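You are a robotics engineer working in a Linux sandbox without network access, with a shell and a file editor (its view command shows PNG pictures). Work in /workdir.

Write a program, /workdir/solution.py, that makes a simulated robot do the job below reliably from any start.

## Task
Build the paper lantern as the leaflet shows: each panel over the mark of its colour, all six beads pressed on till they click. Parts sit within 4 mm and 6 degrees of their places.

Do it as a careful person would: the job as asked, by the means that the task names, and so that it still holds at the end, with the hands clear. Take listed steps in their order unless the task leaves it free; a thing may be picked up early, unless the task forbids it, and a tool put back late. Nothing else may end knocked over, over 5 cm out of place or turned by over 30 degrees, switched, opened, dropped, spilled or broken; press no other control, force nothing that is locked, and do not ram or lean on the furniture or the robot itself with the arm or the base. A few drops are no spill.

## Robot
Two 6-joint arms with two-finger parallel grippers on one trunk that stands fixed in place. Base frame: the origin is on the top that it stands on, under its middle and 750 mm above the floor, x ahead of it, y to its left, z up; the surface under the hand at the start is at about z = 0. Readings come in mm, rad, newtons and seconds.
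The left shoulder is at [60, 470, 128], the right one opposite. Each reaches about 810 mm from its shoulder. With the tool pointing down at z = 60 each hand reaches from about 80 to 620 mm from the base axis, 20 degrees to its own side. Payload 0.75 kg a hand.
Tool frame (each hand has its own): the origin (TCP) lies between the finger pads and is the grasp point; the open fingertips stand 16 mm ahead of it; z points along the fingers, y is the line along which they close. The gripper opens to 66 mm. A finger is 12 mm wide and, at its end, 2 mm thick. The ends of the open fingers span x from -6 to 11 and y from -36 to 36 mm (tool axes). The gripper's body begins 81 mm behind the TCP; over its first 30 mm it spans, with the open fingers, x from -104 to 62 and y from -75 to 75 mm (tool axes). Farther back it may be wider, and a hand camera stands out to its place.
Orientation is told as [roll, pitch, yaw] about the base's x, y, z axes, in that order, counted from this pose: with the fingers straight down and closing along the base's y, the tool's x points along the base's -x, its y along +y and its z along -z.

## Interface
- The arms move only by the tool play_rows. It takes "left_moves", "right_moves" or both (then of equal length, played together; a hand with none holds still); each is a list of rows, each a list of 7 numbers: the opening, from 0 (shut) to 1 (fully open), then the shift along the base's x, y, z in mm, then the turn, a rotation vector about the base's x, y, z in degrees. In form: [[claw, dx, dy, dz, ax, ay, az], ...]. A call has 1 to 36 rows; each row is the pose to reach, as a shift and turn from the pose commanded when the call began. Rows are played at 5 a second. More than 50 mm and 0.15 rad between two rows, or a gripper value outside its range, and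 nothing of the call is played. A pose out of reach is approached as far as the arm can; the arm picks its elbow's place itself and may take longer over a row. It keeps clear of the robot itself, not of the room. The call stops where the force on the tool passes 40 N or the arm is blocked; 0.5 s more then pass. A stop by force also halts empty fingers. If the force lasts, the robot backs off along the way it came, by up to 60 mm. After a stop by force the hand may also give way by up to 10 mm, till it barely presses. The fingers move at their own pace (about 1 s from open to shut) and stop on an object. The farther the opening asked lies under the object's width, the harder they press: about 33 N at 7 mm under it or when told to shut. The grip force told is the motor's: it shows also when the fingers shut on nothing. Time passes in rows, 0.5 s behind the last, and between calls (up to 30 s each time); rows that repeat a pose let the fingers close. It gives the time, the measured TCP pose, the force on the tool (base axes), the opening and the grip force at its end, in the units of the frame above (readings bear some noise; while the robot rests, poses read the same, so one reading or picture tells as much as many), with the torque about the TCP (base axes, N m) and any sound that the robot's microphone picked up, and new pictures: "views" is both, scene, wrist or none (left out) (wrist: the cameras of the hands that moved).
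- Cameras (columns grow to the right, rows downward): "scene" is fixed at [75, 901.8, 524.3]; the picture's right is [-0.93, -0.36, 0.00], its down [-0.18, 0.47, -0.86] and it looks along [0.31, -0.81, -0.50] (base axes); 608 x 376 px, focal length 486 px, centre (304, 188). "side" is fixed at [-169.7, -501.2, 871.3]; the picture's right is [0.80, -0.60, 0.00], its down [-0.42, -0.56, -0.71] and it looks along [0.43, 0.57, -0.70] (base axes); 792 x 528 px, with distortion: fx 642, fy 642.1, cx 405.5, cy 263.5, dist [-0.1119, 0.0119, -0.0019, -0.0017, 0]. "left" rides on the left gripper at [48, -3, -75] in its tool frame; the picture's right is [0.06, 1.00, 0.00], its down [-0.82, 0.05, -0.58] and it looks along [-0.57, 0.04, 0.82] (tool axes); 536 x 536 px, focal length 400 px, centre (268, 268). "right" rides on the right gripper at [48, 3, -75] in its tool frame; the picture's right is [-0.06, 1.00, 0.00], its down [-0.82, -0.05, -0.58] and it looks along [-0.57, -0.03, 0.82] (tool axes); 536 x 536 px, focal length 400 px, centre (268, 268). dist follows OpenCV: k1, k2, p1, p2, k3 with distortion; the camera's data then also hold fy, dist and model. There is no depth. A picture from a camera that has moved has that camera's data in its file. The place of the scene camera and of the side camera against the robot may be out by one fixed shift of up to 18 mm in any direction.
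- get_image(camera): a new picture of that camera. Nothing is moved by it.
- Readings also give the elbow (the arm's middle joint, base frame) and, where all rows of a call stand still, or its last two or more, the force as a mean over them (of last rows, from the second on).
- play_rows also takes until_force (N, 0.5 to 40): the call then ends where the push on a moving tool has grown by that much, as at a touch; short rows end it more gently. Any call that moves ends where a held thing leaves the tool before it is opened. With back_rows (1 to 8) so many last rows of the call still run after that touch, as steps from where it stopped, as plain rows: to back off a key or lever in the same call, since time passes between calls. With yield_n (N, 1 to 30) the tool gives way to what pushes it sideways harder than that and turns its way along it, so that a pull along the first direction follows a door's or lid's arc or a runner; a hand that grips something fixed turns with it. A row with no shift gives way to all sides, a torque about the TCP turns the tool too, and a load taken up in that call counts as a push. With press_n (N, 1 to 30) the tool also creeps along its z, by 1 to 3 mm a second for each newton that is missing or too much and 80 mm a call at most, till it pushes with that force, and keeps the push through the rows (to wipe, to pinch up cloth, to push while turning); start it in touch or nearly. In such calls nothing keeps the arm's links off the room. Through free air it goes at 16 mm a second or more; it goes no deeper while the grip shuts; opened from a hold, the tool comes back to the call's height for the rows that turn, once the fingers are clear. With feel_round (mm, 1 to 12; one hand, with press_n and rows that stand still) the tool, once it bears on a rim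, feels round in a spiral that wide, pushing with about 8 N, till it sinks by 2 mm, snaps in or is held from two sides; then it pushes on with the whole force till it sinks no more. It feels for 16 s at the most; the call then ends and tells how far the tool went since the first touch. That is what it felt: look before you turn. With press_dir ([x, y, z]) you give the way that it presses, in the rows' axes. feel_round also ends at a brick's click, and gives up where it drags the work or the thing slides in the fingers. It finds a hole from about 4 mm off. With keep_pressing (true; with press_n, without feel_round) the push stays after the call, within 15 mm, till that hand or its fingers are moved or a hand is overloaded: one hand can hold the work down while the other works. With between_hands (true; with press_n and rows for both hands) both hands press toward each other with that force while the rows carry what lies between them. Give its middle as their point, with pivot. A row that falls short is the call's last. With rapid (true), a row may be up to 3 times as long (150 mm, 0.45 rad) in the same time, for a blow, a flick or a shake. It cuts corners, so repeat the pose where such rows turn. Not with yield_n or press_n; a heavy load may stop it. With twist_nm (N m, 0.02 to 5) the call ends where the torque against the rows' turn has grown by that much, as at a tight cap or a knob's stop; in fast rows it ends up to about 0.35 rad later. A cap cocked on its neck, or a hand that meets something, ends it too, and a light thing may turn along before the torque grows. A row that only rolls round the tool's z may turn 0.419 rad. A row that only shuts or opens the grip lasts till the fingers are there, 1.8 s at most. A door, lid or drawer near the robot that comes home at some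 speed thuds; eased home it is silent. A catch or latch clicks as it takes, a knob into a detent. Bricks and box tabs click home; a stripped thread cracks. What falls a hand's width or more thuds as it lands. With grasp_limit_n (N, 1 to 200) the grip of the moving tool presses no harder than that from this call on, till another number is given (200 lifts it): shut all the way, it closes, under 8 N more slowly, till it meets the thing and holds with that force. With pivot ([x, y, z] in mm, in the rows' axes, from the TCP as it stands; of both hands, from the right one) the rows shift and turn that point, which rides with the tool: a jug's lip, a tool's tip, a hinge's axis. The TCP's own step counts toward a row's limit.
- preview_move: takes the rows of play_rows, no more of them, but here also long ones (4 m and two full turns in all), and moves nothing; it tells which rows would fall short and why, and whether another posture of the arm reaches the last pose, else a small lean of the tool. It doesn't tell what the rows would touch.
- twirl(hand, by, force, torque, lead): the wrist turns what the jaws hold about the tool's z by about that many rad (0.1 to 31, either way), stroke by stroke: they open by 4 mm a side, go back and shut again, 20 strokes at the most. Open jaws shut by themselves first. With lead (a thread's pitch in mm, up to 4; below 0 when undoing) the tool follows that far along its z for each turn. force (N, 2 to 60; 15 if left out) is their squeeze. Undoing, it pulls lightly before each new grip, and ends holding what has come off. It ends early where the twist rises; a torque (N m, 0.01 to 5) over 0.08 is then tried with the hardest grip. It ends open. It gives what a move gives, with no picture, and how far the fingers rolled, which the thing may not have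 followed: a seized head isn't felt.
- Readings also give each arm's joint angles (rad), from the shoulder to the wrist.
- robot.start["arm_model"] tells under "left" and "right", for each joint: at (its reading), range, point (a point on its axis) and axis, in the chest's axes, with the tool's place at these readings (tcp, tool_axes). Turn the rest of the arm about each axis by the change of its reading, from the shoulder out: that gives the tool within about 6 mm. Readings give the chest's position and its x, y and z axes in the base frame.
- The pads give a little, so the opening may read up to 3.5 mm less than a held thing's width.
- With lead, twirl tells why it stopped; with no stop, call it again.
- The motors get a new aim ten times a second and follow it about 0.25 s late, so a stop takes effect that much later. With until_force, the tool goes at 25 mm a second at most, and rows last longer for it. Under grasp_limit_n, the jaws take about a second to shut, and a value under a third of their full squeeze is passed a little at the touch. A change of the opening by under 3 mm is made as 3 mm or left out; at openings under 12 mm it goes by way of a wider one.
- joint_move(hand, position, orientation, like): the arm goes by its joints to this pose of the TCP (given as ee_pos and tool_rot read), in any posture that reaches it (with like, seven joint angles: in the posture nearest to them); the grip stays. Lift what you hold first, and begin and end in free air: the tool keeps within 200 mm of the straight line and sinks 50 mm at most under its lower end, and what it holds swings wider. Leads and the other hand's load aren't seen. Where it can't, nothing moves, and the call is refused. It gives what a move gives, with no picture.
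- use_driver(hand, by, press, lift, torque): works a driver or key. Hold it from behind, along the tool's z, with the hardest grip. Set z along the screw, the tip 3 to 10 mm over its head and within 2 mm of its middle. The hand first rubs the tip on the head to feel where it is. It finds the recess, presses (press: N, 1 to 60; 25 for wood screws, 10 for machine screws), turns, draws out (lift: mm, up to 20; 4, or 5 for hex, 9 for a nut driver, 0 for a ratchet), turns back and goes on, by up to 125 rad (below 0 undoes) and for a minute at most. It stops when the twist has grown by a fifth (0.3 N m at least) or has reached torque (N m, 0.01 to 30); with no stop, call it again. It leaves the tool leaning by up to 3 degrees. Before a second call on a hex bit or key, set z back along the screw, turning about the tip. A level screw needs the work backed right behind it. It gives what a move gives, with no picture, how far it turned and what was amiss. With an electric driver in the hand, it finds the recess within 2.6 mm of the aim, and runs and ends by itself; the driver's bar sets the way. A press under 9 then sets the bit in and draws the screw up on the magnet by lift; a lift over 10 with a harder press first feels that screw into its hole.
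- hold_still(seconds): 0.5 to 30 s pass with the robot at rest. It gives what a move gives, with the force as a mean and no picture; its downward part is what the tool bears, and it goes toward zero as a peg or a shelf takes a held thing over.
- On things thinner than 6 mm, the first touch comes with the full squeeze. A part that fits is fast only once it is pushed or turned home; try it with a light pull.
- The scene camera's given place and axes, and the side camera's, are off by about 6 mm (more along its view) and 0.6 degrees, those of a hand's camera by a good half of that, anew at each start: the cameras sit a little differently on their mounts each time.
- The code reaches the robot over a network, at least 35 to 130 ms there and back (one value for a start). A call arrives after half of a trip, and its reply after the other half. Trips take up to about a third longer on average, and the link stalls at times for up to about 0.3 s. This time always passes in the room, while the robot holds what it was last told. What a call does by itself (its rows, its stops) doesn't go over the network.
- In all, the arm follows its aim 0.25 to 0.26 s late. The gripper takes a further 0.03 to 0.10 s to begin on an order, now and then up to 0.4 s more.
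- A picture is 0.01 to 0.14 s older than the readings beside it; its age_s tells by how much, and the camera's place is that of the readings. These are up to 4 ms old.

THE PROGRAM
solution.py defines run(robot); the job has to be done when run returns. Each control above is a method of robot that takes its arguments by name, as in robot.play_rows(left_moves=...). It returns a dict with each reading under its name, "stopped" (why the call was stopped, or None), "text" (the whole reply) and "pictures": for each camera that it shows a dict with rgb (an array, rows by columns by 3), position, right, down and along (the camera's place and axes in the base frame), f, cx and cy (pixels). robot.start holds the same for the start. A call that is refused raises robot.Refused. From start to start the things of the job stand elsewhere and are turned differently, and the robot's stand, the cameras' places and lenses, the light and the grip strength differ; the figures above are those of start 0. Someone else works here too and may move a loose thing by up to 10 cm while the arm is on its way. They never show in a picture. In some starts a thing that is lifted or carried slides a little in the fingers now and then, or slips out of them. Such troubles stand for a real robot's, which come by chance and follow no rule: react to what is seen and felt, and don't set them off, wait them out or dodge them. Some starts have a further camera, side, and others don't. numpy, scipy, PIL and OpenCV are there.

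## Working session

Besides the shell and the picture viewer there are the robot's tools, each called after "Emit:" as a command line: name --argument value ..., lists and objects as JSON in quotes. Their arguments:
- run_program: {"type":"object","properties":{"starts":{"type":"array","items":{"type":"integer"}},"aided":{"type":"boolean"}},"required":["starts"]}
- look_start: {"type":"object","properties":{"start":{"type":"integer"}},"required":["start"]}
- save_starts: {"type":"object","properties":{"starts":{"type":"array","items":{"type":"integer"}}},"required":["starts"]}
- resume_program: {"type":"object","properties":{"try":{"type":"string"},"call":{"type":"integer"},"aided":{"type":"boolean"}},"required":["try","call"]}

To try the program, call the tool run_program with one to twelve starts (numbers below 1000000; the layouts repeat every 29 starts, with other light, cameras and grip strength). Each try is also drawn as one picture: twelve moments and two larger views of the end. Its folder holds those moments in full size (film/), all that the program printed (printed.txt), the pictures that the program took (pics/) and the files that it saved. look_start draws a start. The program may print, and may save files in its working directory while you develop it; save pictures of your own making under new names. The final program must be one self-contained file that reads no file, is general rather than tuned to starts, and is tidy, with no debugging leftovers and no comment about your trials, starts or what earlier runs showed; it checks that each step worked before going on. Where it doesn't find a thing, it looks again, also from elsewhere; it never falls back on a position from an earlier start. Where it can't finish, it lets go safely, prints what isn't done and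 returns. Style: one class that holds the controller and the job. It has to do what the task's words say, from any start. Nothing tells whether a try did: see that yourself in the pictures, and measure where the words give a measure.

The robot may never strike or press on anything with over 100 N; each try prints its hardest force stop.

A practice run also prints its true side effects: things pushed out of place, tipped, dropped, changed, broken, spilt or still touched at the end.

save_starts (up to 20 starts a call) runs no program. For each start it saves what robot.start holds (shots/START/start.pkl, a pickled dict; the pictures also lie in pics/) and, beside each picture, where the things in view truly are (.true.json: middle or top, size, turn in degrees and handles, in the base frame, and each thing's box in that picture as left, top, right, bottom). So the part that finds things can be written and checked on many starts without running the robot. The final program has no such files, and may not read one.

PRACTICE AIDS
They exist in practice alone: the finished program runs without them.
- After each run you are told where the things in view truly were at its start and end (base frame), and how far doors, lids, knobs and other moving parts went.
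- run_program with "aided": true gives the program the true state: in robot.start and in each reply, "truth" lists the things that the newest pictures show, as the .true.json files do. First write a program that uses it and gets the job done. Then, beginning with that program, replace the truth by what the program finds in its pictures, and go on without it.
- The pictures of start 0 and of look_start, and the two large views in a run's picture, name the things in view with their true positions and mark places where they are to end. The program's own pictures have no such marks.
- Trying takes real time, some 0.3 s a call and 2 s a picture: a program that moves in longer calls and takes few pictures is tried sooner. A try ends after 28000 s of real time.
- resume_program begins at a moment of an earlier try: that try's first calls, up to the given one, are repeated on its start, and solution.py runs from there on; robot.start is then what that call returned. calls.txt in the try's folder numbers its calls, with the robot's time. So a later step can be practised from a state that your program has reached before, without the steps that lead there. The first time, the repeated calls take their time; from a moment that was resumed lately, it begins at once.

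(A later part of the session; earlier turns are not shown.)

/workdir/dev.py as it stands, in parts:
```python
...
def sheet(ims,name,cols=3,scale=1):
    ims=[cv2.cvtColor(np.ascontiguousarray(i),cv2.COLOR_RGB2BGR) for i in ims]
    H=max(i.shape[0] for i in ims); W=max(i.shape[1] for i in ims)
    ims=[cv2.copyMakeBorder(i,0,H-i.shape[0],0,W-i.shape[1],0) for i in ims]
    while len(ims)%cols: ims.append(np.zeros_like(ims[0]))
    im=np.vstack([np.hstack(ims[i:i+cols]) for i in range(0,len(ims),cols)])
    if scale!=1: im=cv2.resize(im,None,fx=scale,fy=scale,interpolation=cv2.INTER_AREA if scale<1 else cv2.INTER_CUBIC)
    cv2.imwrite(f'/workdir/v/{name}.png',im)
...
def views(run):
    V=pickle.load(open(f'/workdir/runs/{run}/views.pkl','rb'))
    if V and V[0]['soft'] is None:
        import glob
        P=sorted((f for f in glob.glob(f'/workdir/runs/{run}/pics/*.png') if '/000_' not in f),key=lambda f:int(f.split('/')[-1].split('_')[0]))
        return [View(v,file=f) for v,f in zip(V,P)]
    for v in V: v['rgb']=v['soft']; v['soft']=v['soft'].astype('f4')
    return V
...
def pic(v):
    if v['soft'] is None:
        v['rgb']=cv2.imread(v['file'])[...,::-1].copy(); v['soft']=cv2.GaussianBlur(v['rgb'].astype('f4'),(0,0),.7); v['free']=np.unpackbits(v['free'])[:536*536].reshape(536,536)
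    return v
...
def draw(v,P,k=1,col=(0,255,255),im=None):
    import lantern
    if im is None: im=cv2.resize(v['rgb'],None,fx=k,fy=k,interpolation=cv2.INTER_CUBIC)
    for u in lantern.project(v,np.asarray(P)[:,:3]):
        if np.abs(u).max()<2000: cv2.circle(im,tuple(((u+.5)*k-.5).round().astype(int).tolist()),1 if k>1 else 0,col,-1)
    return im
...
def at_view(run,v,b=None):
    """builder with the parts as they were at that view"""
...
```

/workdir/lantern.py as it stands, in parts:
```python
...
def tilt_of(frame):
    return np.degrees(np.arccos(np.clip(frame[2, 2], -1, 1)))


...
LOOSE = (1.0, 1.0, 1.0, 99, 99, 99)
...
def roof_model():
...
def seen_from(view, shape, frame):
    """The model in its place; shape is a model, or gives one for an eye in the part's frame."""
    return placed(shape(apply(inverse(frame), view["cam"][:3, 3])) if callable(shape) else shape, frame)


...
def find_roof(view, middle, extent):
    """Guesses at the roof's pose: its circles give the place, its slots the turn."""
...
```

```bash
cd /workdir && cat src/f_job.py src/z_tail.py; cat wrapper.py devrun.py lg.sh
```

```text
    # ------------------------------------------------------------ the steps

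    def on_base(self, seats):
        return [self.base.frame @ seat for seat in seats]

    def vacant(self, kind, places):
        """Of these places on the base, the one without such a part that is farthest from the left shoulder."""
        taken = [part.seat[:2, 3] for part in self.seated(kind)]
        places = [place for place in places if all(np.linalg.norm(place[:2] - spot) > 25 for spot in taken)]
        return max(places, key=lambda place: np.linalg.norm(apply(self.base.frame, place) - self.shoulder(self.left)))

    def find(self, kind, survey, colour=None):
        """The loose part of a kind that is nearest to the base, or another after a failure; looks if none is known."""
        for look in (False, True):
            if look:
                survey()
            parts = [part for part in self.loose(kind) if part.colour == colour]
            if parts:
                parts.sort(key=lambda part: apart(part.frame, self.base.frame) * (1 + tilt_of(part.frame) / 45))
                return parts[self.failures // 2 % len(parts)]
        raise RuntimeError(f"no {kind} found")

    def set_post(self):
        arm = self.left
        hole = self.vacant("post", [POST_CIRCLE * level(k * np.pi / 3) + HOLE_FLOOR * UP for k in range(6)])
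        seats = [yawed(turn, hole) for turn in ALL_ROUND]
        if not arm.held:
            post = self.find("post", self.survey_posts)
            if tilt_of(post.frame) > 15:
                self.take_fallen_post(post, self.on_base(seats))
            else:
                holds = [(lean / 2, all_round(tool_pose(136 * UP, 0, np.radians(lean)))) for lean in (0, 10, 20)]
                self.take(arm, post, self.plan(arm, post, holds, self.on_base(seats))[1], 60, 45)
        looks = [(300, 0, 55)] if tilt_of(arm.hold) < 155 else []
        self.leave(arm, self.put(arm, seats, *looks))
        if looks:
            self.park(self.right)

    def set_candle(self):
        arm = self.left
        seats = [yawed(turn, BASE_TOP * UP) for turn in np.radians(np.arange(0, 360, 5))]
        if not arm.held:
            holds = [(cost, all_round(tool_pose(46 * UP, 0, np.radians(lean))))
                     for cost, lean in ((0, 22), (1, 30), (2, -15))]
            self.take_upright(self.find("candle", self.survey_board), holds, self.on_base(seats), 60)
        self.leave(arm, self.put(arm, seats))

    def set_roof(self):
        seats = [yawed(k * np.pi / 3, (HOLE_FLOOR + POST_SHOULDER) * UP) for k in range(6)]
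        if not self.left.held and not self.right.held:
            self.park(self.left)
            self.survey_roof()
            self.survey_panels()
            holds = [(lean / 4, all_round(tool_pose(37 * UP, 0, np.radians(lean)))) for lean in range(0, 70, 10)]
            plans = [(*self.plan(arm, self.roof, holds, self.on_base(seats)), arm) for arm in self.arms]
            _, grasp, arm = max(plans, key=lambda plan: plan[0])
            self.take(arm, self.roof, grasp, 70, 40)
        arm = self.left if self.left.held else self.right
        self.leave(arm, self.put(arm, seats, (350, -20, 55), (350, 25, 55)))
        self.park(self.right)
        views = self.see(self.left, self.roof.frame[:3, 3], (230, -40, 25), (230, 40, 25))
        fit = self.fit(self.roof, views, None, (7, 4, 2), (0.05, 0.05, 0.02, 3, 3, 9))
        self.roof.seat, self.roof.frame = inverse(self.base.frame) @ fit.frame, fit.frame

    def set_bead(self):
        arm = self.left
        pin = self.vacant("bead", [apply(self.roof.seat, POST_CIRCLE * level(k * np.pi / 3) + ROOF_THICK * UP)
                                   for k in range(6)])
        seats = [yawed(turn, pin) for turn in ALL_ROUND]
        if not arm.held:
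            holds = [(abs(lean) / 4, all_round(backed(tool_pose(5 * UP, 0, np.radians(lean)), 16)))
                     for lean in (0, 10, 20, -10, -20)]
            self.take_upright(self.find("bead", self.survey_board), holds, self.on_base(seats), 45)
        wanted = self.clicks + 1
        seat, bead = self.put(arm, seats), arm.held
        self.press_home(arm, (14, 20, 26, 32), wanted)
        self.leave(arm, seat)
        for _ in range(3):
            if self.clicks < wanted:
                self.thumb(bead)

    def press_home(self, arm, forces, wanted):
        """Presses harder and harder till so many beads have clicked."""
        for force in forces:
            if self.clicks < wanted:
                self.push(arm, force)

    def thumb(self, bead):
        """Presses on top of a bead with the shut fingertips."""
        arm, wanted = self.left, self.clicks + 1
        holds = [(lean / 4, all_round(backed(tool_pose(19 * UP, 0, np.radians(lean)), 16))) for lean in (0, 10, 20)]
        touch = self.plan(arm, bead, holds, None)[1]
        if touch is None:
            raise RuntimeError("no room to press the bead")
        arm.claw = KINDS["bead"].spread / OPENING
        self.go(arm, raised(bead.frame @ touch, 40))
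        tool = self.locate(bead, [self.look(arm)], (0.01, 0.01, 0.01, 4, 4, 1)).frame @ touch
        self.grip(arm, 0)
        self.settle(arm, raised(tool, 6), -UP, 16 * UP)
        self.slide(arm, raised(tool, -1), step=3.0, touching=True)
        self.press_home(arm, (20, 30, 38, 46), wanted)
        self.slide(arm, raised(tool, 40))
        self.grip(arm, KINDS["bead"].spread)

    def press_beads(self):
        """Presses on one bead after the other till all have clicked."""
        for bead in self.seated("bead"):
            if self.clicks < 6:
                self.thumb(bead)
        if self.clicks < 6:
            raise RuntimeError("a bead does not click")

    def set_panel(self):
        colour = ("red", "yellow", "green")[len(self.seated("panel")) // 2]
        place = self.vacant("panel", [SLOT_APOTHEM * level(side_angle(side)) for side in range(6)
                                      if self.colours[side] == colour])
        if not self.left.held and not self.right.held:
            self.park(self.left)
            self.take_panel(colour)
        if self.left.held and (self.left.pinch is not KINDS["panel"] or self.left.hold[2, 2] > -0.85):
            self.hand_over(self.left, EDGE, [grasp for _, grasps in self.edge_holds() for grasp in grasps])
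        if self.right.held:
            self.hand_over(self.right, KINDS["panel"], [self.tab_grasp(offset, 15, 0.0, 4) for offset in (12, 4)])
        self.insert_panel(np.arctan2(place[1], place[0]))

    # ------------------------------------------------------------ panels

    @staticmethod
    def tab_grasp(offset, lean, roll, depth):
        """A hand on a panel's tab, this far along it and leaning out over the nearer end."""
        return backed(tool_pose((0, offset, 143), -np.sign(offset) * np.pi / 2, np.radians(lean), roll), 16 - depth)

    @staticmethod
    def edge_holds():
        """Costs and grasps on a long edge of a panel."""
        return [(16 + abs(lean - 90) / 10 + abs(height - 70) / 10,
                 [backed(tool_pose((0, -12, height), np.pi / 2, np.radians(lean), roll), 16) for roll in (np.pi, 0)])
                for height in (70, 45, 95) for lean in (90, 110, 70, 130, 50)]

    def take_panel(self, colour):
        """Takes a panel of this colour: by a corner of its tab or, if it has fallen, by an edge or the tab's ends."""
        self.find("panel", self.survey_panels, colour)
        corner = [(abs(lean - 50), [self.tab_grasp(-21, lean, np.pi, 11)]) for lean in (50, 58, 44)]
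        ends = [(24 - depth + abs(lean - 90) / 10,
                 [backed(tool_pose(150 * UP, 0, np.radians(lean), roll), 16 - depth) for roll in (0, np.pi)])
                for depth in (8, 4, 0) for lean in range(45, 136, 15)]
        plans = []
        for panel, turn, arm, (pinch, holds) in itertools.product(
                [panel for panel in self.loose("panel") if panel.colour == colour], (0, np.pi), self.arms[::-1],
                ((KINDS["panel"], corner), (EDGE, self.edge_holds()), (TAB_ENDS, ends))):
            if pinch is KINDS["panel"] or tilt_of(panel.frame) > 12:
                frame, panel.frame, panel.pinch = panel.frame, panel.frame @ yawed(turn), pinch
                score, grasp = self.plan(arm, panel, holds, None)
                plans.append((score - 5 * (arm is self.left), grasp, arm, panel, panel.frame, pinch))
                panel.frame = frame
        _, grasp, arm, panel, panel.frame, panel.pinch = max(plans, key=lambda plan: plan[0])
        self.take(arm, panel, grasp, 50, 45)

    def meeting_pose(self, giver, grasp):
        """The panel's pose at which both hands have most room, the other one with this grasp; or None."""
        taker, other, best, best_score = self.other(giver), inverse(giver.hold), None, 10.0
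        across = unit(grasp[:3, 2] - other[:3, 2]) * np.sign(self.shoulder(giver)[1])
        up = -unit(grasp[:3, 2] + other[:3, 2])
        between = pose([np.cross(across, up), across, up]) @ pose(None, -(grasp[:3, 3] + other[:3, 3]) / 2)
        for x, y, z, turn, roll in itertools.product((150, 200, 250), (-110, -60, -10, 40), (300, 340),
                                                     (-0.4, -0.2, 0, 0.2, 0.4), (0.3, 0, -0.3)):
            frame = yawed(turn, (x, y, z)) @ pose(rotation((roll, 0, 0))) @ between
            postures = [self.posture(giver, frame @ other, spare=2.0), self.posture(taker, frame @ grasp, spare=2.0)]
            if all(q is not None for q in postures):
                room = min(self.clearances(giver, postures[0]).min(),
                           self.room(taker, self.balls(taker, postures[1])).min(), 35)
                score = room + 10 * min(q[2] for q in postures) - 5 * sum(abs(q[3]) for q in postures)
                if score > best_score:
                    best, best_score = frame, score
        return best

    def hand_over(self, giver, pinch, grasps):
        """Passes the panel to the other hand, which takes it with the first of these grasps that has room."""
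        taker, panel = self.other(giver), giver.held
        self.park(taker)
        for grasp, turn in itertools.product(grasps, (0, np.pi)):
            theirs = placed_balls(hand_balls(round(giver.pinch.spread)), inverse(giver.hold @ yawed(turn)))
            ours = np.vstack([placed_balls(hand_balls(round(pinch.spread)), backed(grasp, back)) for back in (0, 25, 55)])
            if (cdist(ours[:, :3], theirs[:, :3]) - ours[:, 3:] - theirs[:, 3]).min() > 3:
                giver.hold = giver.hold @ yawed(turn)
                frame = self.meeting_pose(giver, grasp)
                if frame is not None:
                    break
                giver.hold = giver.hold @ yawed(turn)
        else:
            raise RuntimeError("no room to pass the panel over")
        self.go(giver, frame @ inverse(giver.hold))
        taker.claw, panel.pinch = pinch.spread / OPENING, pinch
        self.go(taker, backed(panel.frame @ grasp, 55))
        fit = self.locate(panel, [self.look(taker)], (0.03, 0.05, 0.03, 4, 4, 4), backed(self.tool(giver), -12))
        if fit.share < 0.3:
            raise RuntimeError(f"the {taker.name} camera does not see the panel")
        giver.hold, panel.frame = inverse(self.tool(giver)) @ fit.frame, fit.frame
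        self.close_on(taker, panel, fit.frame @ grasp)
        self.release(giver, -60 * self.tool(giver)[:3, 2])
        self.grip(giver, OPENING)

    def way_in(self, angle, flip, lean):
        """A panel's poses from over a slot to its seat: a corner first, and leaning out of its plane at first."""
        slot = (self.roof.frame @ yawed(angle - np.round(yaw_of(self.roof.seat) * 3 / np.pi) * np.pi / 3)
                @ yawed(flip, (SLOT_APOTHEM, 0, ROOF_THICK)))
        return [slot @ pose(rotation((0, np.radians(lean) * max(1 - depth / 90, 0), 0)))
                @ pose(rotation((-np.radians(tip), 0, 0)), (0, along, -depth))
                for depth, along, tip in ((-42, -2.5, 6), (-18, -2.5, 6), (-9, -2.5, 6), (0, -2.5, 6), (0, 1.5, 6),
                                          (7, 1, 5), (16, 0, 2), (40, 0, 0), (65, 0, 0), (90, 0, 0), (120, 0, 0),
                                          (137, 0, 0))]

    def glide(self, arm, frames, step):
        """Takes what is held through these poses, in touch with things; False if it stays behind."""
        path = [arm.q]
        for frame in frames:
            path += self.line(arm, frame @ inverse(arm.hold), path[-1], step) or path[-1:]
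        return self.follow(arm, path[1:], touching=True) and arm.held.frame[2, 3] - frames[-1][2, 3] < 4.5

    def insert_panel(self, angle):
        """Slides the panel down through the roof's slot at this angle into the base's."""
        arm, panel = self.left, self.left.held
        scores = {(flip, lean): self.fitness(arm, [frame @ inverse(arm.hold) for frame in way[:1] + way[6:-1]],
                                             panel)[0] - abs(lean) / 3
                  for flip in (0, np.pi) for lean in range(-16, 17, 4) for way in [self.way_in(angle, flip, lean)]}
        manner = max(scores, key=scores.get)
        self.go(arm, self.way_in(angle, *manner)[0] @ inverse(arm.hold))
        for _ in range(3):
            self.slide(arm, self.way_in(angle, *manner)[1] @ inverse(arm.hold))
            self.aim(arm, (300, 35, 62), (300, -20, 62))
            way = self.way_in(angle, *manner)
            self.settle(arm, way[2] @ inverse(arm.hold), -way[2][:3, 2], arm.hold[:3, 3], within=0.8)
            if self.glide(arm, way[3:7], 2.5):
                break
        else:
            self.slide(arm, way[0] @ inverse(arm.hold))
            raise RuntimeError("the panel does not enter the roof")
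        self.glide(arm, way[7:-1], 10.0)
        pivot = way[-1] @ pose(None, 137 * UP)
        for along, across in ((0, 0), (2, 0), (-2, 0), (0, 2.5), (0, -2.5), (4, 0), (-4, 0), (2, 2.5), (-2, -2.5)):
            swing = pivot @ pose(rotation((along / 128, -across / 128, 0))) @ inverse(pivot)
            if self.glide(arm, [swing @ way[-2], swing @ way[-1]], 5.0):
                return self.leave(arm, inverse(self.base.frame) @ way[-1])
            self.glide(arm, [swing @ way[-2]], 5.0)
        self.glide(arm, way[-3::-1], 10.0)
        raise RuntimeError("the panel does not enter the base")

    # ------------------------------------------------------------ the job

    def missing(self):
        """The steps of the leaflet that are not done yet, in their order."""
        steps = (("post", 6, self.set_post), ("candle", 1, self.set_candle), ("roof", 1, self.set_roof),
                 ("bead", 6, self.set_bead), ("panel", 6, self.set_panel))
        return ([(kind, step) for kind, count, step in steps if len(self.seated(kind)) < count]
                + [("click", self.press_beads)] * (self.clicks < 6))

    def recover(self, kind):
        """After a failed step: raises the hands, and doubts where the parts of that kind and the base are."""
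        for arm in self.arms:
            self.send(arm, [arm.command])
            room = self.clearances(arm, arm.q)
            path = self.line(arm, raised(self.tool(arm), 60)) or self.line(arm, raised(self.tool(arm), 30))
            if room.min() < 50 and path and self.clearances(arm, path[-1])[0] > min(room[0], 10):
                self.follow(arm, path)
            if not arm.held and arm.claw < 1:
                self.grip(arm, OPENING)
        if not self.left.held and not self.right.held:
            self.forget([part for part in self.loose(kind) if part is not self.roof])
        if self.calibrated and (self.doubted or self.failures == 3):
            self.find_lantern()

    def finish(self):
        """Sets down what a hand still holds, clears the hands and tells what is not done."""
        for arm in self.arms:
            try:
                if arm.held:
                    spare = self.spare_seats(arm.held, False) if self.board else []
                    self.set_down(arm, [arm.held.origin] + spare)
                self.park(arm)
            except self.troubles as trouble:
                self.report(trouble)
        undone = [f"the {kind}" + "s" * (kind not in ("candle", "roof")) for kind, _ in self.missing()]
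        print("Not done: " + ", ".join(undone) if undone else "The lantern is built.")

    def build(self):
        while self.missing() and self.failures < 8:
            kind, step = self.missing()[0]
            try:
                if self.failures:
                    self.recover(kind)
                if not self.calibrated:
                    self.start_up()
                    self.survey_base()
                step()
                self.failures = 0
            except self.troubles as trouble:
                self.failures += 1
                self.report(trouble)
        self.finish()

    def report(self, trouble):
        print("Trouble:", trouble)


def run(robot):
    LanternBuilder(robot).build()
import sys; sys.path.insert(0,'/workdir')
from devrun import *
def run(robot): main(robot)
"""dev wrapper: logging + checkpoints"""
import sys, pickle, numpy as np, time, traceback, shutil
import lantern
from lantern import *
np.set_printoptions(suppress=True,linewidth=170,precision=2)
def repinch(p): return next((q for q in [*KINDS.values(),EDGE,TAB_ENDS] if p is not None and q.width==p.width and q.spread==p.spread),p)
class Spy:
    def __init__(s,r): s._r=r; s.start=r.start; s.Refused=r.Refused; s.calls=0; s.truth=r.start.get('truth'); s.events=[]
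    def __getattr__(s,n):
        f=getattr(s._r,n)
        def g(**k):
            s.calls+=1; o=f(**k)
            if o.get('truth'): s.truth=o['truth']
            extra=[l for l in o['text'].split('\n') if not l.startswith(('left_','right_','time','chest','taken','pictures')) and 'joints allow' not in l]
            extra=[l for l in extra if not l.startswith('stops so far')]
            if n=='preview_move' and 'fall short' in o['text']: s.say('PRV',s.calls,len(list(k.values())[0]),o['text'][21:110].replace('\n',' '))
            if n!='preview_move' and (o.get('stopped') or extra): s.events.append((s.calls,o.get('stopped'),extra)); s.say('EVT',s.calls,o.get('time'),o.get('stopped'),extra)
            return o
        return g
    def say(s,*a):
        with open('dbg.txt','a') as f: print(*a,file=f)
class Dev(LanternBuilder):
    def __init__(s,robot,state=None):
        shutil.copy('/workdir/lantern.py','lantern_used.py')
        r=Spy(robot); s.views=[]
        if state is None and robot.start['time']>0:
            import glob,os
            for f in sorted(glob.glob('/workdir/runs/*/*.pkl'),reverse=True):
                if os.path.basename(f) in('views.pkl','log.pkl') or f<'/workdir/runs/014': continue
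                d=pickle.load(open(f,'rb'))['reply']
                if abs(d['time']-robot.start['time'])<1.2 and np.allclose(d['left_ee_pos'],robot.start['left_ee_pos'],atol=2.5) and np.allclose(d['right_ee_pos'],robot.start['right_ee_pos'],atol=2.5): state=f[14:]; break
            assert state,'no checkpoint'
        if state is None: super().__init__(r)
        else:
            s.__dict__.update(pickle.load(open('/workdir/runs/'+state,'rb'))); s.robot=r; r.calls=s.calls0; s.views=[]; s.read(robot.start)
            s.random=np.random.default_rng(0); s.clicks=s.__dict__.get('clicks',len(s.seated('bead'))); s.failures=s.__dict__.get('failures',0); s.doubted=False; s.decoys=s.__dict__.get("decoys",[]); s.colours=s.colours and tuple(s.colours)
            for p in s.parts: p.shape=SHAPES[p.kind]; p.origin=getattr(p,"origin",p.frame); p.pinch=repinch(getattr(p,"pinch",KINDS.get(p.kind)))
            for a in s.arms: a.pinch=repinch(getattr(a,"pinch",a.held and a.held.pinch))
            s.fell=s.__dict__.get("fell",np.zeros(3)); s.troubles=(RuntimeError,ValueError,cv2.error,robot.Refused)
    def note(s,*a): s.robot.say(f"[{s.robot.calls} t{s.reply['time']:.0f} v{len(s.views)}]",*[np.round(x,2) if isinstance(x,(float,np.ndarray,np.floating)) else x for x in a])
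    def look(s,arm):
        v=super().look(arm); w=dict(v); w['arm']=None; w['hand']=arm.name; w['soft']=None; w['free']=np.packbits(v['free']); w['truth']=s.robot.truth; w['call']=s.robot.calls; w['tool']=s.tool(arm); w['opening']=arm.opening; w['parts']=[(p.kind,p.frame) for p in s.parts]; w['held']=[(a.held.kind,s.tool(a)@a.hold) for a in s.arms if a.held]; s.views.append(w); v['n']=len(s.views)-1; return v
    quiet=False
    def fit(s,part,views,frame=None,*a,**k):
        f=super().fit(part,views,frame,*a,**k)
        if part is not None and not s.quiet:
            g=gap(part.frame,f.frame); s.note('  fit',part.kind,len(views),'share %.2f good %.0f'%(f.share,f.good),np.degrees(g[:3]).round(1),g[3:].round(1))
        return f
    def hush(s,name,*a,**k):
        q=s.quiet; s.quiet=True
        try: return getattr(LanternBuilder,name)(s,*a,**k)
        finally: s.quiet=q
    def identify(s,part,*a,**k):
        r=s.hush('identify',part,*a,**k); s.note('identify',part.kind,r,part.frame[:3,3].round(1),'tilt %.0f'%tilt_of(part.frame)); return r
    def identify_fallen(s,arm,part,spot):
        r=s.hush('identify_fallen',arm,part,spot); s.note('identify_fallen',arm.name,spot.round(),r,apply(part.frame,KINDS[part.kind].middle*UP).round(),part.frame[:3,2],[(t['centre'],t['yaw'],t.get('tilt')) for t in s.truth(part.colour or part.kind) if t.get('tilt',0)>10]); return r
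    def sight_base(s,v): r=s.hush('sight_base',v); return r or bool(s.note('NO BASE'))
    def sight_roof(s,v,*a): r=s.hush('sight_roof',v,*a); return r or bool(s.note('NO ROOF'))
    def settle(s,arm,*a,**k):
        c=s.robot.calls; m=super().settle(arm,*a,**k); s.note('  settle %.2f in %d'%(m,s.robot.calls-c)); return m
    def slide(s,arm,target,*a,**k):
        r=super().slide(arm,target,*a,**k)
        if k.get('touching'): s.note('  slide lag',(s.tool(arm)-target)[:3,3].round(1),s.reply[arm.name+'_ft_force'],'open',arm.opening)
        return r
    def glide(s,arm,tools,*a,**k):
        r=super().glide(arm,tools,*a,**k); s.note('  glide',r,(s.tool(arm)-tools[-1])[:3,3].round(1),s.reply[arm.name+'_ft_force'],'open',arm.opening); return r
    def push(s,arm,force,*a): super().push(arm,force,*a); s.note('  push',force,(inverse(s.roof.frame)@arm.held.frame)[:3,3].round(1) if arm.held else s.tool(arm)[:3,3],s.reply[arm.name+'_ft_force'],'open',arm.opening)
    def grip(s,arm,w,**k):
        r=super().grip(arm,w,**k); s.note('  grip',arm.name,w,'->',r,s.reply[arm.name+'_grasp_force']); return r
    def plan(s,arm,part,*a,**k):
        t=time.process_time(); r=super().plan(arm,part,*a,**k); r[1] is None and part.kind=='panel' or s.note('plan',arm.name,part.kind,part.frame[:3,3].round(),'score %.1f'%r[0],'lean',r[1] is not None and round(180-tilt_of(r[1])),'cpu %.1f'%(time.process_time()-t)); return r
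    def report(s,trouble): s.note('TROUBLE',trouble,where(traceback.format_exc())); print('Trouble',s.robot.calls,trouble); s.mark('t%d'%s.robot.calls)
    def missing(s):
        n=sum(p.seat is not None for p in s.parts)
        if n!=s.__dict__.get('done',-1): s.done=n; s.mark('s%02d'%n); pickle.dump(s.views,open('views.pkl','wb'))
        return super().missing()
    def check_hold(s,arm,views):
        old=arm.hold; super().check_hold(arm,views); d=arm.hold@inverse(old)
        s.note('  hold',arm.held.kind,np.degrees(rotvec(d)).round(1),(apply(d,(0,0,12))-(0,0,12)).round(1),'open',arm.opening)
    def locate(s,part,views,*a,**k):
        f=s.hush('locate',part,views,*a,**k); g=gap(part.frame,f.frame)
        s.note('  locate',sys._getframe(1).f_code.co_name,part.kind,len(views),'share %.2f good %.0f'%(f.share,f.good),np.degrees(g[:3]).round(1),g[3:].round(1)); return f
    def truth(s,name): return [t for t in s.robot.truth or [] if name in t['name']]
    def mark(s,name):
        s.calls0=s.robot.calls; s.note('CHECKPOINT',name)
        pickle.dump({k:v for k,v in s.__dict__.items() if k not in('robot','views','troubles')},open(name+'.pkl','wb'))
    def dump(s):
        s.mark('end'); pickle.dump(s.views,open('views.pkl','wb'))
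def where(tb): return ' < '.join(reversed([l.split(' in ')[-1].strip()+':'+l.split('line ')[1].split(',')[0] for l in tb.split('\n') if l.startswith('  File') and 'devrun' not in l]))
def main(robot,f=lambda b:b.build(),state=None,cls=Dev):
    b=cls(robot,state)
    try: f(b)
    except Exception: tb=traceback.format_exc(); print(tb[-120:]); b.note(' < '.join(reversed([l.split(' in ')[-1].strip()+':'+l.split('line ')[1].split(',')[0] for l in tb.split('\n') if l.startswith('  File')])),tb.split('\n')[-2])
    finally: b.dump()

class Dropper(Dev):
    """practice only: lets the held part fall during a chosen move. drops = [(caller name, hand, kind, share of the move)]"""
    drops=[]
    def send(s,arm,commands):
        names=[]; f=sys._getframe(1)
        while f: names.append(f.f_code.co_name); f=f.f_back
        if Dropper.drops and arm.held and len(commands)>4 and (len(s.seated("post"))>1):
            name,hand,kind,share=Dropper.drops[0]
            if name in names and hand==arm.name and kind==arm.held.kind and not s.other(arm).held:
                Dropper.drops.pop(0); held=arm.held
                super().send(arm,commands[:max(1,int(len(commands)*share))])
                s.note('LET FALL',kind,held.frame[:3,3].round(),'tilt %.0f'%tilt_of(held.frame))
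                arm.held=None; s.grip(arm,arm.pinch.spread); s.grip(arm,0); arm.held=held; s.check_grip(arm)
        return super().send(arm,commands)
def dropping(robot,drops,f=lambda b:b.build(),state=None):
    Dropper.drops=list(drops); main(robot,f,state,Dropper)
#!/bin/bash
# lg.sh RUN FROM TO [exclude-regex]
awk -v a=$2 -v b=$3 '{n=$1; if(n=="EVT"||n=="PRV") n=$2; gsub(/\[/,"",n); if(n+0>=a && n+0<=b) print}' /workdir/runs/$1/dbg.txt | grep -v "${4:-CHECKPOINT}" | sed 's/ t[0-9]* v/ v/; s/  */ /g' | cut -c1-${W:-125}
```

```bash
cd /workdir && cat dev.py t40.py t33.py; ls runs | tail -25; W=150 ./lg.sh 051_start126 770 2000 'CHECKPOINT\|settle\|grip\|PRV\|  fit\|slide lag\|glide' | head -70
```

```text
import cv2, numpy as np, pickle
from scipy.spatial.transform import Rotation as Rot
R0=np.diag([-1.,1,-1])
def RR(rpy): return Rot.from_euler('xyz',rpy).as_matrix()@R0
def load(run): return pickle.load(open(f'/workdir/runs/{run}/log.pkl','rb'))
def shots(L):
    out=[]; last=None
    for n,h,o in L:
        if n in('move','start'): last=o
        else: out.append((n,h,o['pictures'][h],last))
    return out
def sheet(ims,name,cols=3,scale=1):
    ims=[cv2.cvtColor(np.ascontiguousarray(i),cv2.COLOR_RGB2BGR) for i in ims]
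    H=max(i.shape[0] for i in ims); W=max(i.shape[1] for i in ims)
    ims=[cv2.copyMakeBorder(i,0,H-i.shape[0],0,W-i.shape[1],0) for i in ims]
    while len(ims)%cols: ims.append(np.zeros_like(ims[0]))
    im=np.vstack([np.hstack(ims[i:i+cols]) for i in range(0,len(ims),cols)])
    if scale!=1: im=cv2.resize(im,None,fx=scale,fy=scale,interpolation=cv2.INTER_AREA if scale<1 else cv2.INTER_CUBIC)
    cv2.imwrite(f'/workdir/v/{name}.png',im)
import sys; sys.path.insert(0,'/workdir')
np.set_printoptions(suppress=True,linewidth=170,precision=2)
def views(run):
    V=pickle.load(open(f'/workdir/runs/{run}/views.pkl','rb'))
    if V and V[0]['soft'] is None:
        import glob
        P=sorted((f for f in glob.glob(f'/workdir/runs/{run}/pics/*.png') if '/000_' not in f),key=lambda f:int(f.split('/')[-1].split('_')[0]))
        return [View(v,file=f) for v,f in zip(V,P)]
    for v in V: v['rgb']=v['soft']; v['soft']=v['soft'].astype('f4')
    return V
def View(v,file): v['file']=file; return v
def pic(v):
    if v['soft'] is None:
        v['rgb']=cv2.imread(v['file'])[...,::-1].copy(); v['soft']=cv2.GaussianBlur(v['rgb'].astype('f4'),(0,0),.7); v['free']=np.unpackbits(v['free'])[:536*536].reshape(536,536)
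    return v
def state(run,name='end'):
    import lantern
    b=object.__new__(lantern.LanternBuilder); b.__dict__.update(pickle.load(open(f'/workdir/runs/{run}/{name}.pkl','rb'))); b.note=lambda *a:print(*a); return b
def draw(v,P,k=1,col=(0,255,255),im=None):
    import lantern
    if im is None: im=cv2.resize(v['rgb'],None,fx=k,fy=k,interpolation=cv2.INTER_CUBIC)
    for u in lantern.project(v,np.asarray(P)[:,:3]):
        if np.abs(u).max()<2000: cv2.circle(im,tuple(((u+.5)*k-.5).round().astype(int).tolist()),1 if k>1 else 0,col,-1)
    return im
def rectify(v,origin,ex,ey,xr,yr,k=8,grid=5):
    import lantern
    xs=np.arange(xr[0],xr[1],1/k); ys=np.arange(yr[1],yr[0],-1/k)
    P=np.array(origin)+xs[None,:,None]*np.array(ex)+ys[:,None,None]*np.array(ey)
    u=lantern.project(v,P).astype('f4'); im=cv2.remap(v['rgb'],u[...,0],u[...,1],cv2.INTER_CUBIC)
    if grid:
        for x in range(int(np.ceil(xr[0]/grid))*grid,int(xr[1]),grid):
            for y in range(int(np.ceil(yr[0]/grid))*grid,int(yr[1]),grid):
                cv2.circle(im,(int((x-xr[0])*k),int((yr[1]-y)*k)),1 if (x%(2*grid) or y%(2*grid)) else 2,(0,0,255),-1)
        for y in range(int(np.ceil(yr[0]/grid/2))*grid*2,int(yr[1]),grid*2): cv2.putText(im,str(y),(0,int((yr[1]-y)*k)),0,.4,(0,255,255))
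        for x in range(int(np.ceil(xr[0]/grid/2))*grid*2,int(xr[1]),grid*2): cv2.putText(im,str(x),(int((x-xr[0])*k),10),0,.4,(0,255,255))
    return im
def tri(*obs):
    import lantern
    rs=[(v['cam'][:3,3],lantern.sight(v,u)) for v,u in obs]
    return np.linalg.solve(sum(np.eye(3)-np.outer(r,r) for p,r in rs),sum((np.eye(3)-np.outer(r,r))@p for p,r in rs))
def at_view(run,v,b=None):
    """builder with the parts as they were at that view"""
    import lantern
    b=b or state(run); b.parts=[b.new_part(k,F) for k,F in v['parts']]; b.base=[p for p in b.parts if p.kind=='base'][0]
    for p in b.parts:
        if p.kind=='roof': b.roof=p
        if p.kind not in('base','foot','pole') and np.linalg.norm(p.frame[:2,3]-b.base.frame[:2,3])<90 and not any(np.allclose(F,p.frame,atol=2) for k,F in v['held']): p.seat=lantern.inverse(b.base.frame)@p.frame
        if p.kind=='panel':
            c=lantern.apply(p.frame,76*lantern.UP); T=[t for t in v['truth'] or [] if 'panel' in t['name']]
            p.colour=min(T,key=lambda t:np.linalg.norm(c-t['centre']))['name'].split()[0] if T else 'red'
    return b
from dev import *
from lantern import *
import re
run=sys.argv[1]; V=views(run); ims=[]
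for i in map(int,sys.argv[2:]):
    v=pic(V[i]); im=v['rgb'].copy()
    for k,F in v['parts']:
        if k in('panel','post') : im=draw(v,seen_from(v,lambda e:outline(SHAPES[k],e,3),F),col=(255,0,255),im=im)
    cv2.putText(im,str(i),(5,20),0,.7,(0,255,255),2); ims.append(im)
sheet(ims,'a',3 if len(ims)!=4 else 4,.75)
from dev import *
from lantern import *
import time
ims=[]
for run,idx,spot in (('044_start119',(168,171,173),(400,0,30)),('044_start123',(181,183,185),(400,-200,30)),('044_start126',(138,140,142),(400,0,30)),('048_start126',(14,15,16),(400,-200,30))):
    V=views(run); vs=[pic(V[i]) for i in idx]; b=at_view(run,pic(V[idx[-1]+(6 if run<'048' else 0)])); b.random=np.random.default_rng(0)
    part=b.new_part('panel',np.eye(4),'green')
    t=time.time(); F,sh=fallen_pose(vs[:2],part,np.array(spot),(170,170,25),b.hidden,b.random); print('coarse',F[:3,3],F[:3,2],sh,time.time()-t)
    b.see=lambda *a:vs
    t=time.time(); r=b.identify_fallen(b.right,part,F[:3,3]); F=part.frame
    f=b.fit(part,vs); print(r,apply(F,76*UP),F[:3,2],F[:3,0],f.share,f.good,time.time()-t)
    for v in vs: ims.append(draw(v,seen_from(v,b.model_of(part),F),col=(255,0,255)))
    for c in('red','yellow',None):
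        F,sh=fallen_pose(vs[:2],b.new_part('panel' if c else 'post',np.eye(4),c),np.array(spot),(170,170,25),b.hidden,b.random); print('   ',c,F[:3,3].round(),round(sh,2))
sheet(ims,'a',3,.6)
039_start103
040_start103
041_start120
041_start125
041_start129
042_start139
042_start141
042_start142
043_start103
044_start119
044_start122
044_start123
044_start126
045_start126
046_start126
047_start126
048_start126
049_start127
049_start130
049_start131
049_start134
050_start127
050_start130
050_start131
051_start126
[775 v0] LET FALL panel [304. -48. 125.] tilt 6
EVT 776 1171.2 None ['heard: thud']
[817 v17] identify_fallen right [ 340. -179. 31.] True [ 341. -173. 25.] [ 0.15 -0.99 0.01] [([348.0, -176.0, 26.0], -170.0, 90)]
[818 v17] plan right panel [ 465. -153. 8.] score 4.0 lean 50 cpu 0.0
[818 v17] plan right panel [330. -97. 25.] score -25.6 lean 120 cpu 0.2
[820 v18] locate take panel 1 share 0.68 good 65 [-0.8 0.8 0.4] [-1. -1. 0.]
[827 v18] LET FALL panel [178. -55. 153.] tilt 18
EVT 828 1279.2 None ['heard: thud']
[836 v19] NO ROOF
[838 v20] NO ROOF
[878 v38] identify_fallen right [ 333. -174. 35.] True [ 340. -173. 24.] [ 0.15 -0.99 0.01] [([347.0, -176.0, 26.0], -170.0, 90)]
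[889 v43] identify_fallen right [ 333. -180. 42.] True [ 340. -173. 25.] [ 0.15 -0.99 0.01] [([347.0, -176.0, 26.0], -170.0, 90)]
[890 v43] plan right panel [328. -98. 24.] score -28.2 lean 105 cpu 0.3
[890 v43] plan right panel [328. -98. 24.] score -27.9 lean 105 cpu 0.3
[892 v44] locate take panel 1 share 0.65 good 125 [0.4 0.3 0.1] [1.2 1.6 0.5]
[902 v45] locate hand_over panel 1 share 0.56 good 56 [-1.9 -0.9 -0.7] [-0.7 -1.9 4.9]
[911 v45] LET FALL panel [144. 6. 233.] tilt 38
EVT 912 1462.5 None ['heard: thud']
[954 v62] identify_fallen right [122. 46. 16.] False [143. -17. 71.] [ 0.78 -0.54 -0.32] [([128.0, 48.0, 8.0], -132.0, 92)]
[965 v67] identify_fallen right [126. 15. 40.] True [131. 42. 8.] [ 0.74 -0.68 0.03] [([128.0, 48.0, 8.0], -132.0, 92)]
[977 v72] identify_fallen right [121. 47. 16.] False [144. -17. 72.] [ 0.78 -0.54 -0.33] [([128.0, 48.0, 8.0], -132.0, 92)]
[988 v77] identify_fallen right [139. -0. 61.] False [163. -21. 100.] [ 0.68 -0.72 0.14] [([128.0, 48.0, 8.0], -132.0, 92)]
[999 v82] identify_fallen left [112. 53. 3.] True [122. 50. 8.] [-0.74 0.68 -0.03] [([128.0, 48.0, 8.0], -132.0, 92)]
[1000 v82] plan right panel [75. 93. 6.] score -23.3 lean 75 cpu 0.4
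[1000 v82] plan left panel [75. 93. 6.] score -22.5 lean 75 cpu 0.3
[1000 v82] plan left panel [178. -1. 10.] score -31.0 lean 60 cpu 0.3
[1002 v83] locate take panel 1 share 0.46 good 84 [ 0.8 -0.4 -0.1] [-0.6 1.1 -0.4]
[1008 v83] TROUBLE the fingers missed the panel close_on:1523 < take:1512 < take_panel:1877 < set_panel:1839 < build:2014
[1048 v100] identify_fallen right [ 90. -65. 17.] True [ 95. -58. 9.] [-1. -0.08 -0.03] [([128.0, 48.0, 8.0], -132.0, 92), ([101.0, -62.0, 8.0], -85.0
[1059 v105] identify_fallen right [ 89. -65. 18.] True [ 95. -58. 9.] [-1. -0.08 -0.03] [([128.0, 48.0, 8.0], -132.0, 92), ([101.0, -62.0, 8.0], -85.0
[1060 v105] TROUBLE no room to take the panel take:1504 < take_panel:1877 < set_panel:1839 < build:2014
[1099 v122] identify_fallen right [ 89. -65. 15.] True [ 95. -58. 9.] [-1. -0.08 -0.03] [([128.0, 48.0, 8.0], -132.0, 92), ([101.0, -62.0, 8.0], -85.0
[1110 v127] identify_fallen right [ 89. -65. 16.] True [ 95. -58. 8.] [-1. -0.08 -0.02] [([128.0, 48.0, 8.0], -132.0, 92), ([101.0, -62.0, 8.0], -85.0
[1111 v127] TROUBLE no room to take the panel take:1504 < take_panel:1877 < set_panel:1839 < build:2014
[1150 v144] identify_fallen right [ 89. -66. 18.] True [ 95. -58. 9.] [-1. -0.08 -0.03] [([128.0, 48.0, 8.0], -132.0, 92), ([101.0, -62.0, 8.0], -85.0
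[1161 v149] identify_fallen right [ 89. -65. 16.] True [ 95. -59. 10.] [-1. -0.07 -0.04] [([128.0, 48.0, 8.0], -132.0, 92), ([101.0, -62.0, 8.0], -85.
[1162 v149] TROUBLE no room to take the panel take:1504 < take_panel:1877 < set_panel:1839 < build:2014
```

```bash
cd /workdir && cat > t41.py <<'E'
from dev import *
from lantern import *
run='051_start126'; V=views(run); ims=[]
for i in (18,19,20):
    v=pic(V[i]); b=at_view(run,v)
    top=b.roof
    print(i,v['hand'],v['cam'][:3,3].round(),top.frame[:3,3].round())
    for frame in [top.frame]+find_roof(v,top.frame[:3,3],(120,160)):
        f=b.fit(b.roof,[v],frame,(10,6,4),LOOSE,roof_model()[96:]).frame
        fit=b.fit(b.roof,[v],f,(3,2),LOOSE,roof_model())
        f2=b.fit(b.roof,[v],frame,(6,4,2),(1e-4,1e-4,0.1,20,20,1),roof_model())
        print('  ',frame[:3,3].round(),fit.frame[:3,3].round(1),round(tilt_of(fit.frame),1),round(fit.share,2),round(fit.good),fit.looked,'|',f2.frame[:3,3].round(1),round(f2.share,2),round(f2.good))
    ims.append(draw(v,seen_from(v,roof_model(),top.frame),k=1,col=(255,0,255)))
sheet(ims,'a',3,.9)
E
python3 t41.py
```

```text
18 left [129. 308. 460.] [220. 153. 152.]
   [220. 153. 152.] [219.9 147.8 141.9] 4.9 0.36 84 235 | [219.3 152.6 152. ] 0.69 150
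   [220. 151. 152.] [220.1 147.7 141.9] 4.4 0.33 77 232 | [219.3 152.6 152.2] 0.65 141
   [220. 153. 152.] [220.1 147.7 142.1] 4.5 0.34 79 234 | [219.3 152.6 152.1] 0.65 141
   [217. 153. 152.] [220.  148.  142.7] 4.1 0.34 81 237 | [219.3 152.6 152. ] 0.67 145
19 left [ 26. 223. 443.] [220. 153. 152.]
   [220. 153. 152.] [219.2 152.4 150.6] 4.0 0.43 91 213 | [219.3 152.5 151.8] 0.61 127
   [220. 151. 152.] [219.9 152.  148.6] 3.6 0.36 80 221 | [219.3 152.5 152. ] 0.61 125
   [220. 153. 152.] [219.5 152.3 150.4] 4.0 0.42 97 234 | [219.2 152.5 152. ] 0.62 126
   [217. 153. 152.] [220.  151.9 148.3] 3.8 0.34 75 220 | [219.2 152.5 152. ] 0.62 127
20 left [257. 356. 445.] [220. 153. 152.]
   [220. 153. 152.] [220.4 149.2 145.5] 2.5 0.33 70 215 | [219.3 153.  152.1] 0.62 133
   [220. 151. 152.] [220.3 147.7 143.4] 3.3 0.32 72 225 | [219.3 153.1 152.2] 0.63 135
   [220. 153. 152.] [220.8 145.9 140.4] 4.5 0.35 74 214 | [219.3 153.1 152.2] 0.62 134
   [217. 153. 152.] [219.3 153.  152.3] 0.2 0.64 139 217 | [219.3 153.1 152.2] 0.62 135
```

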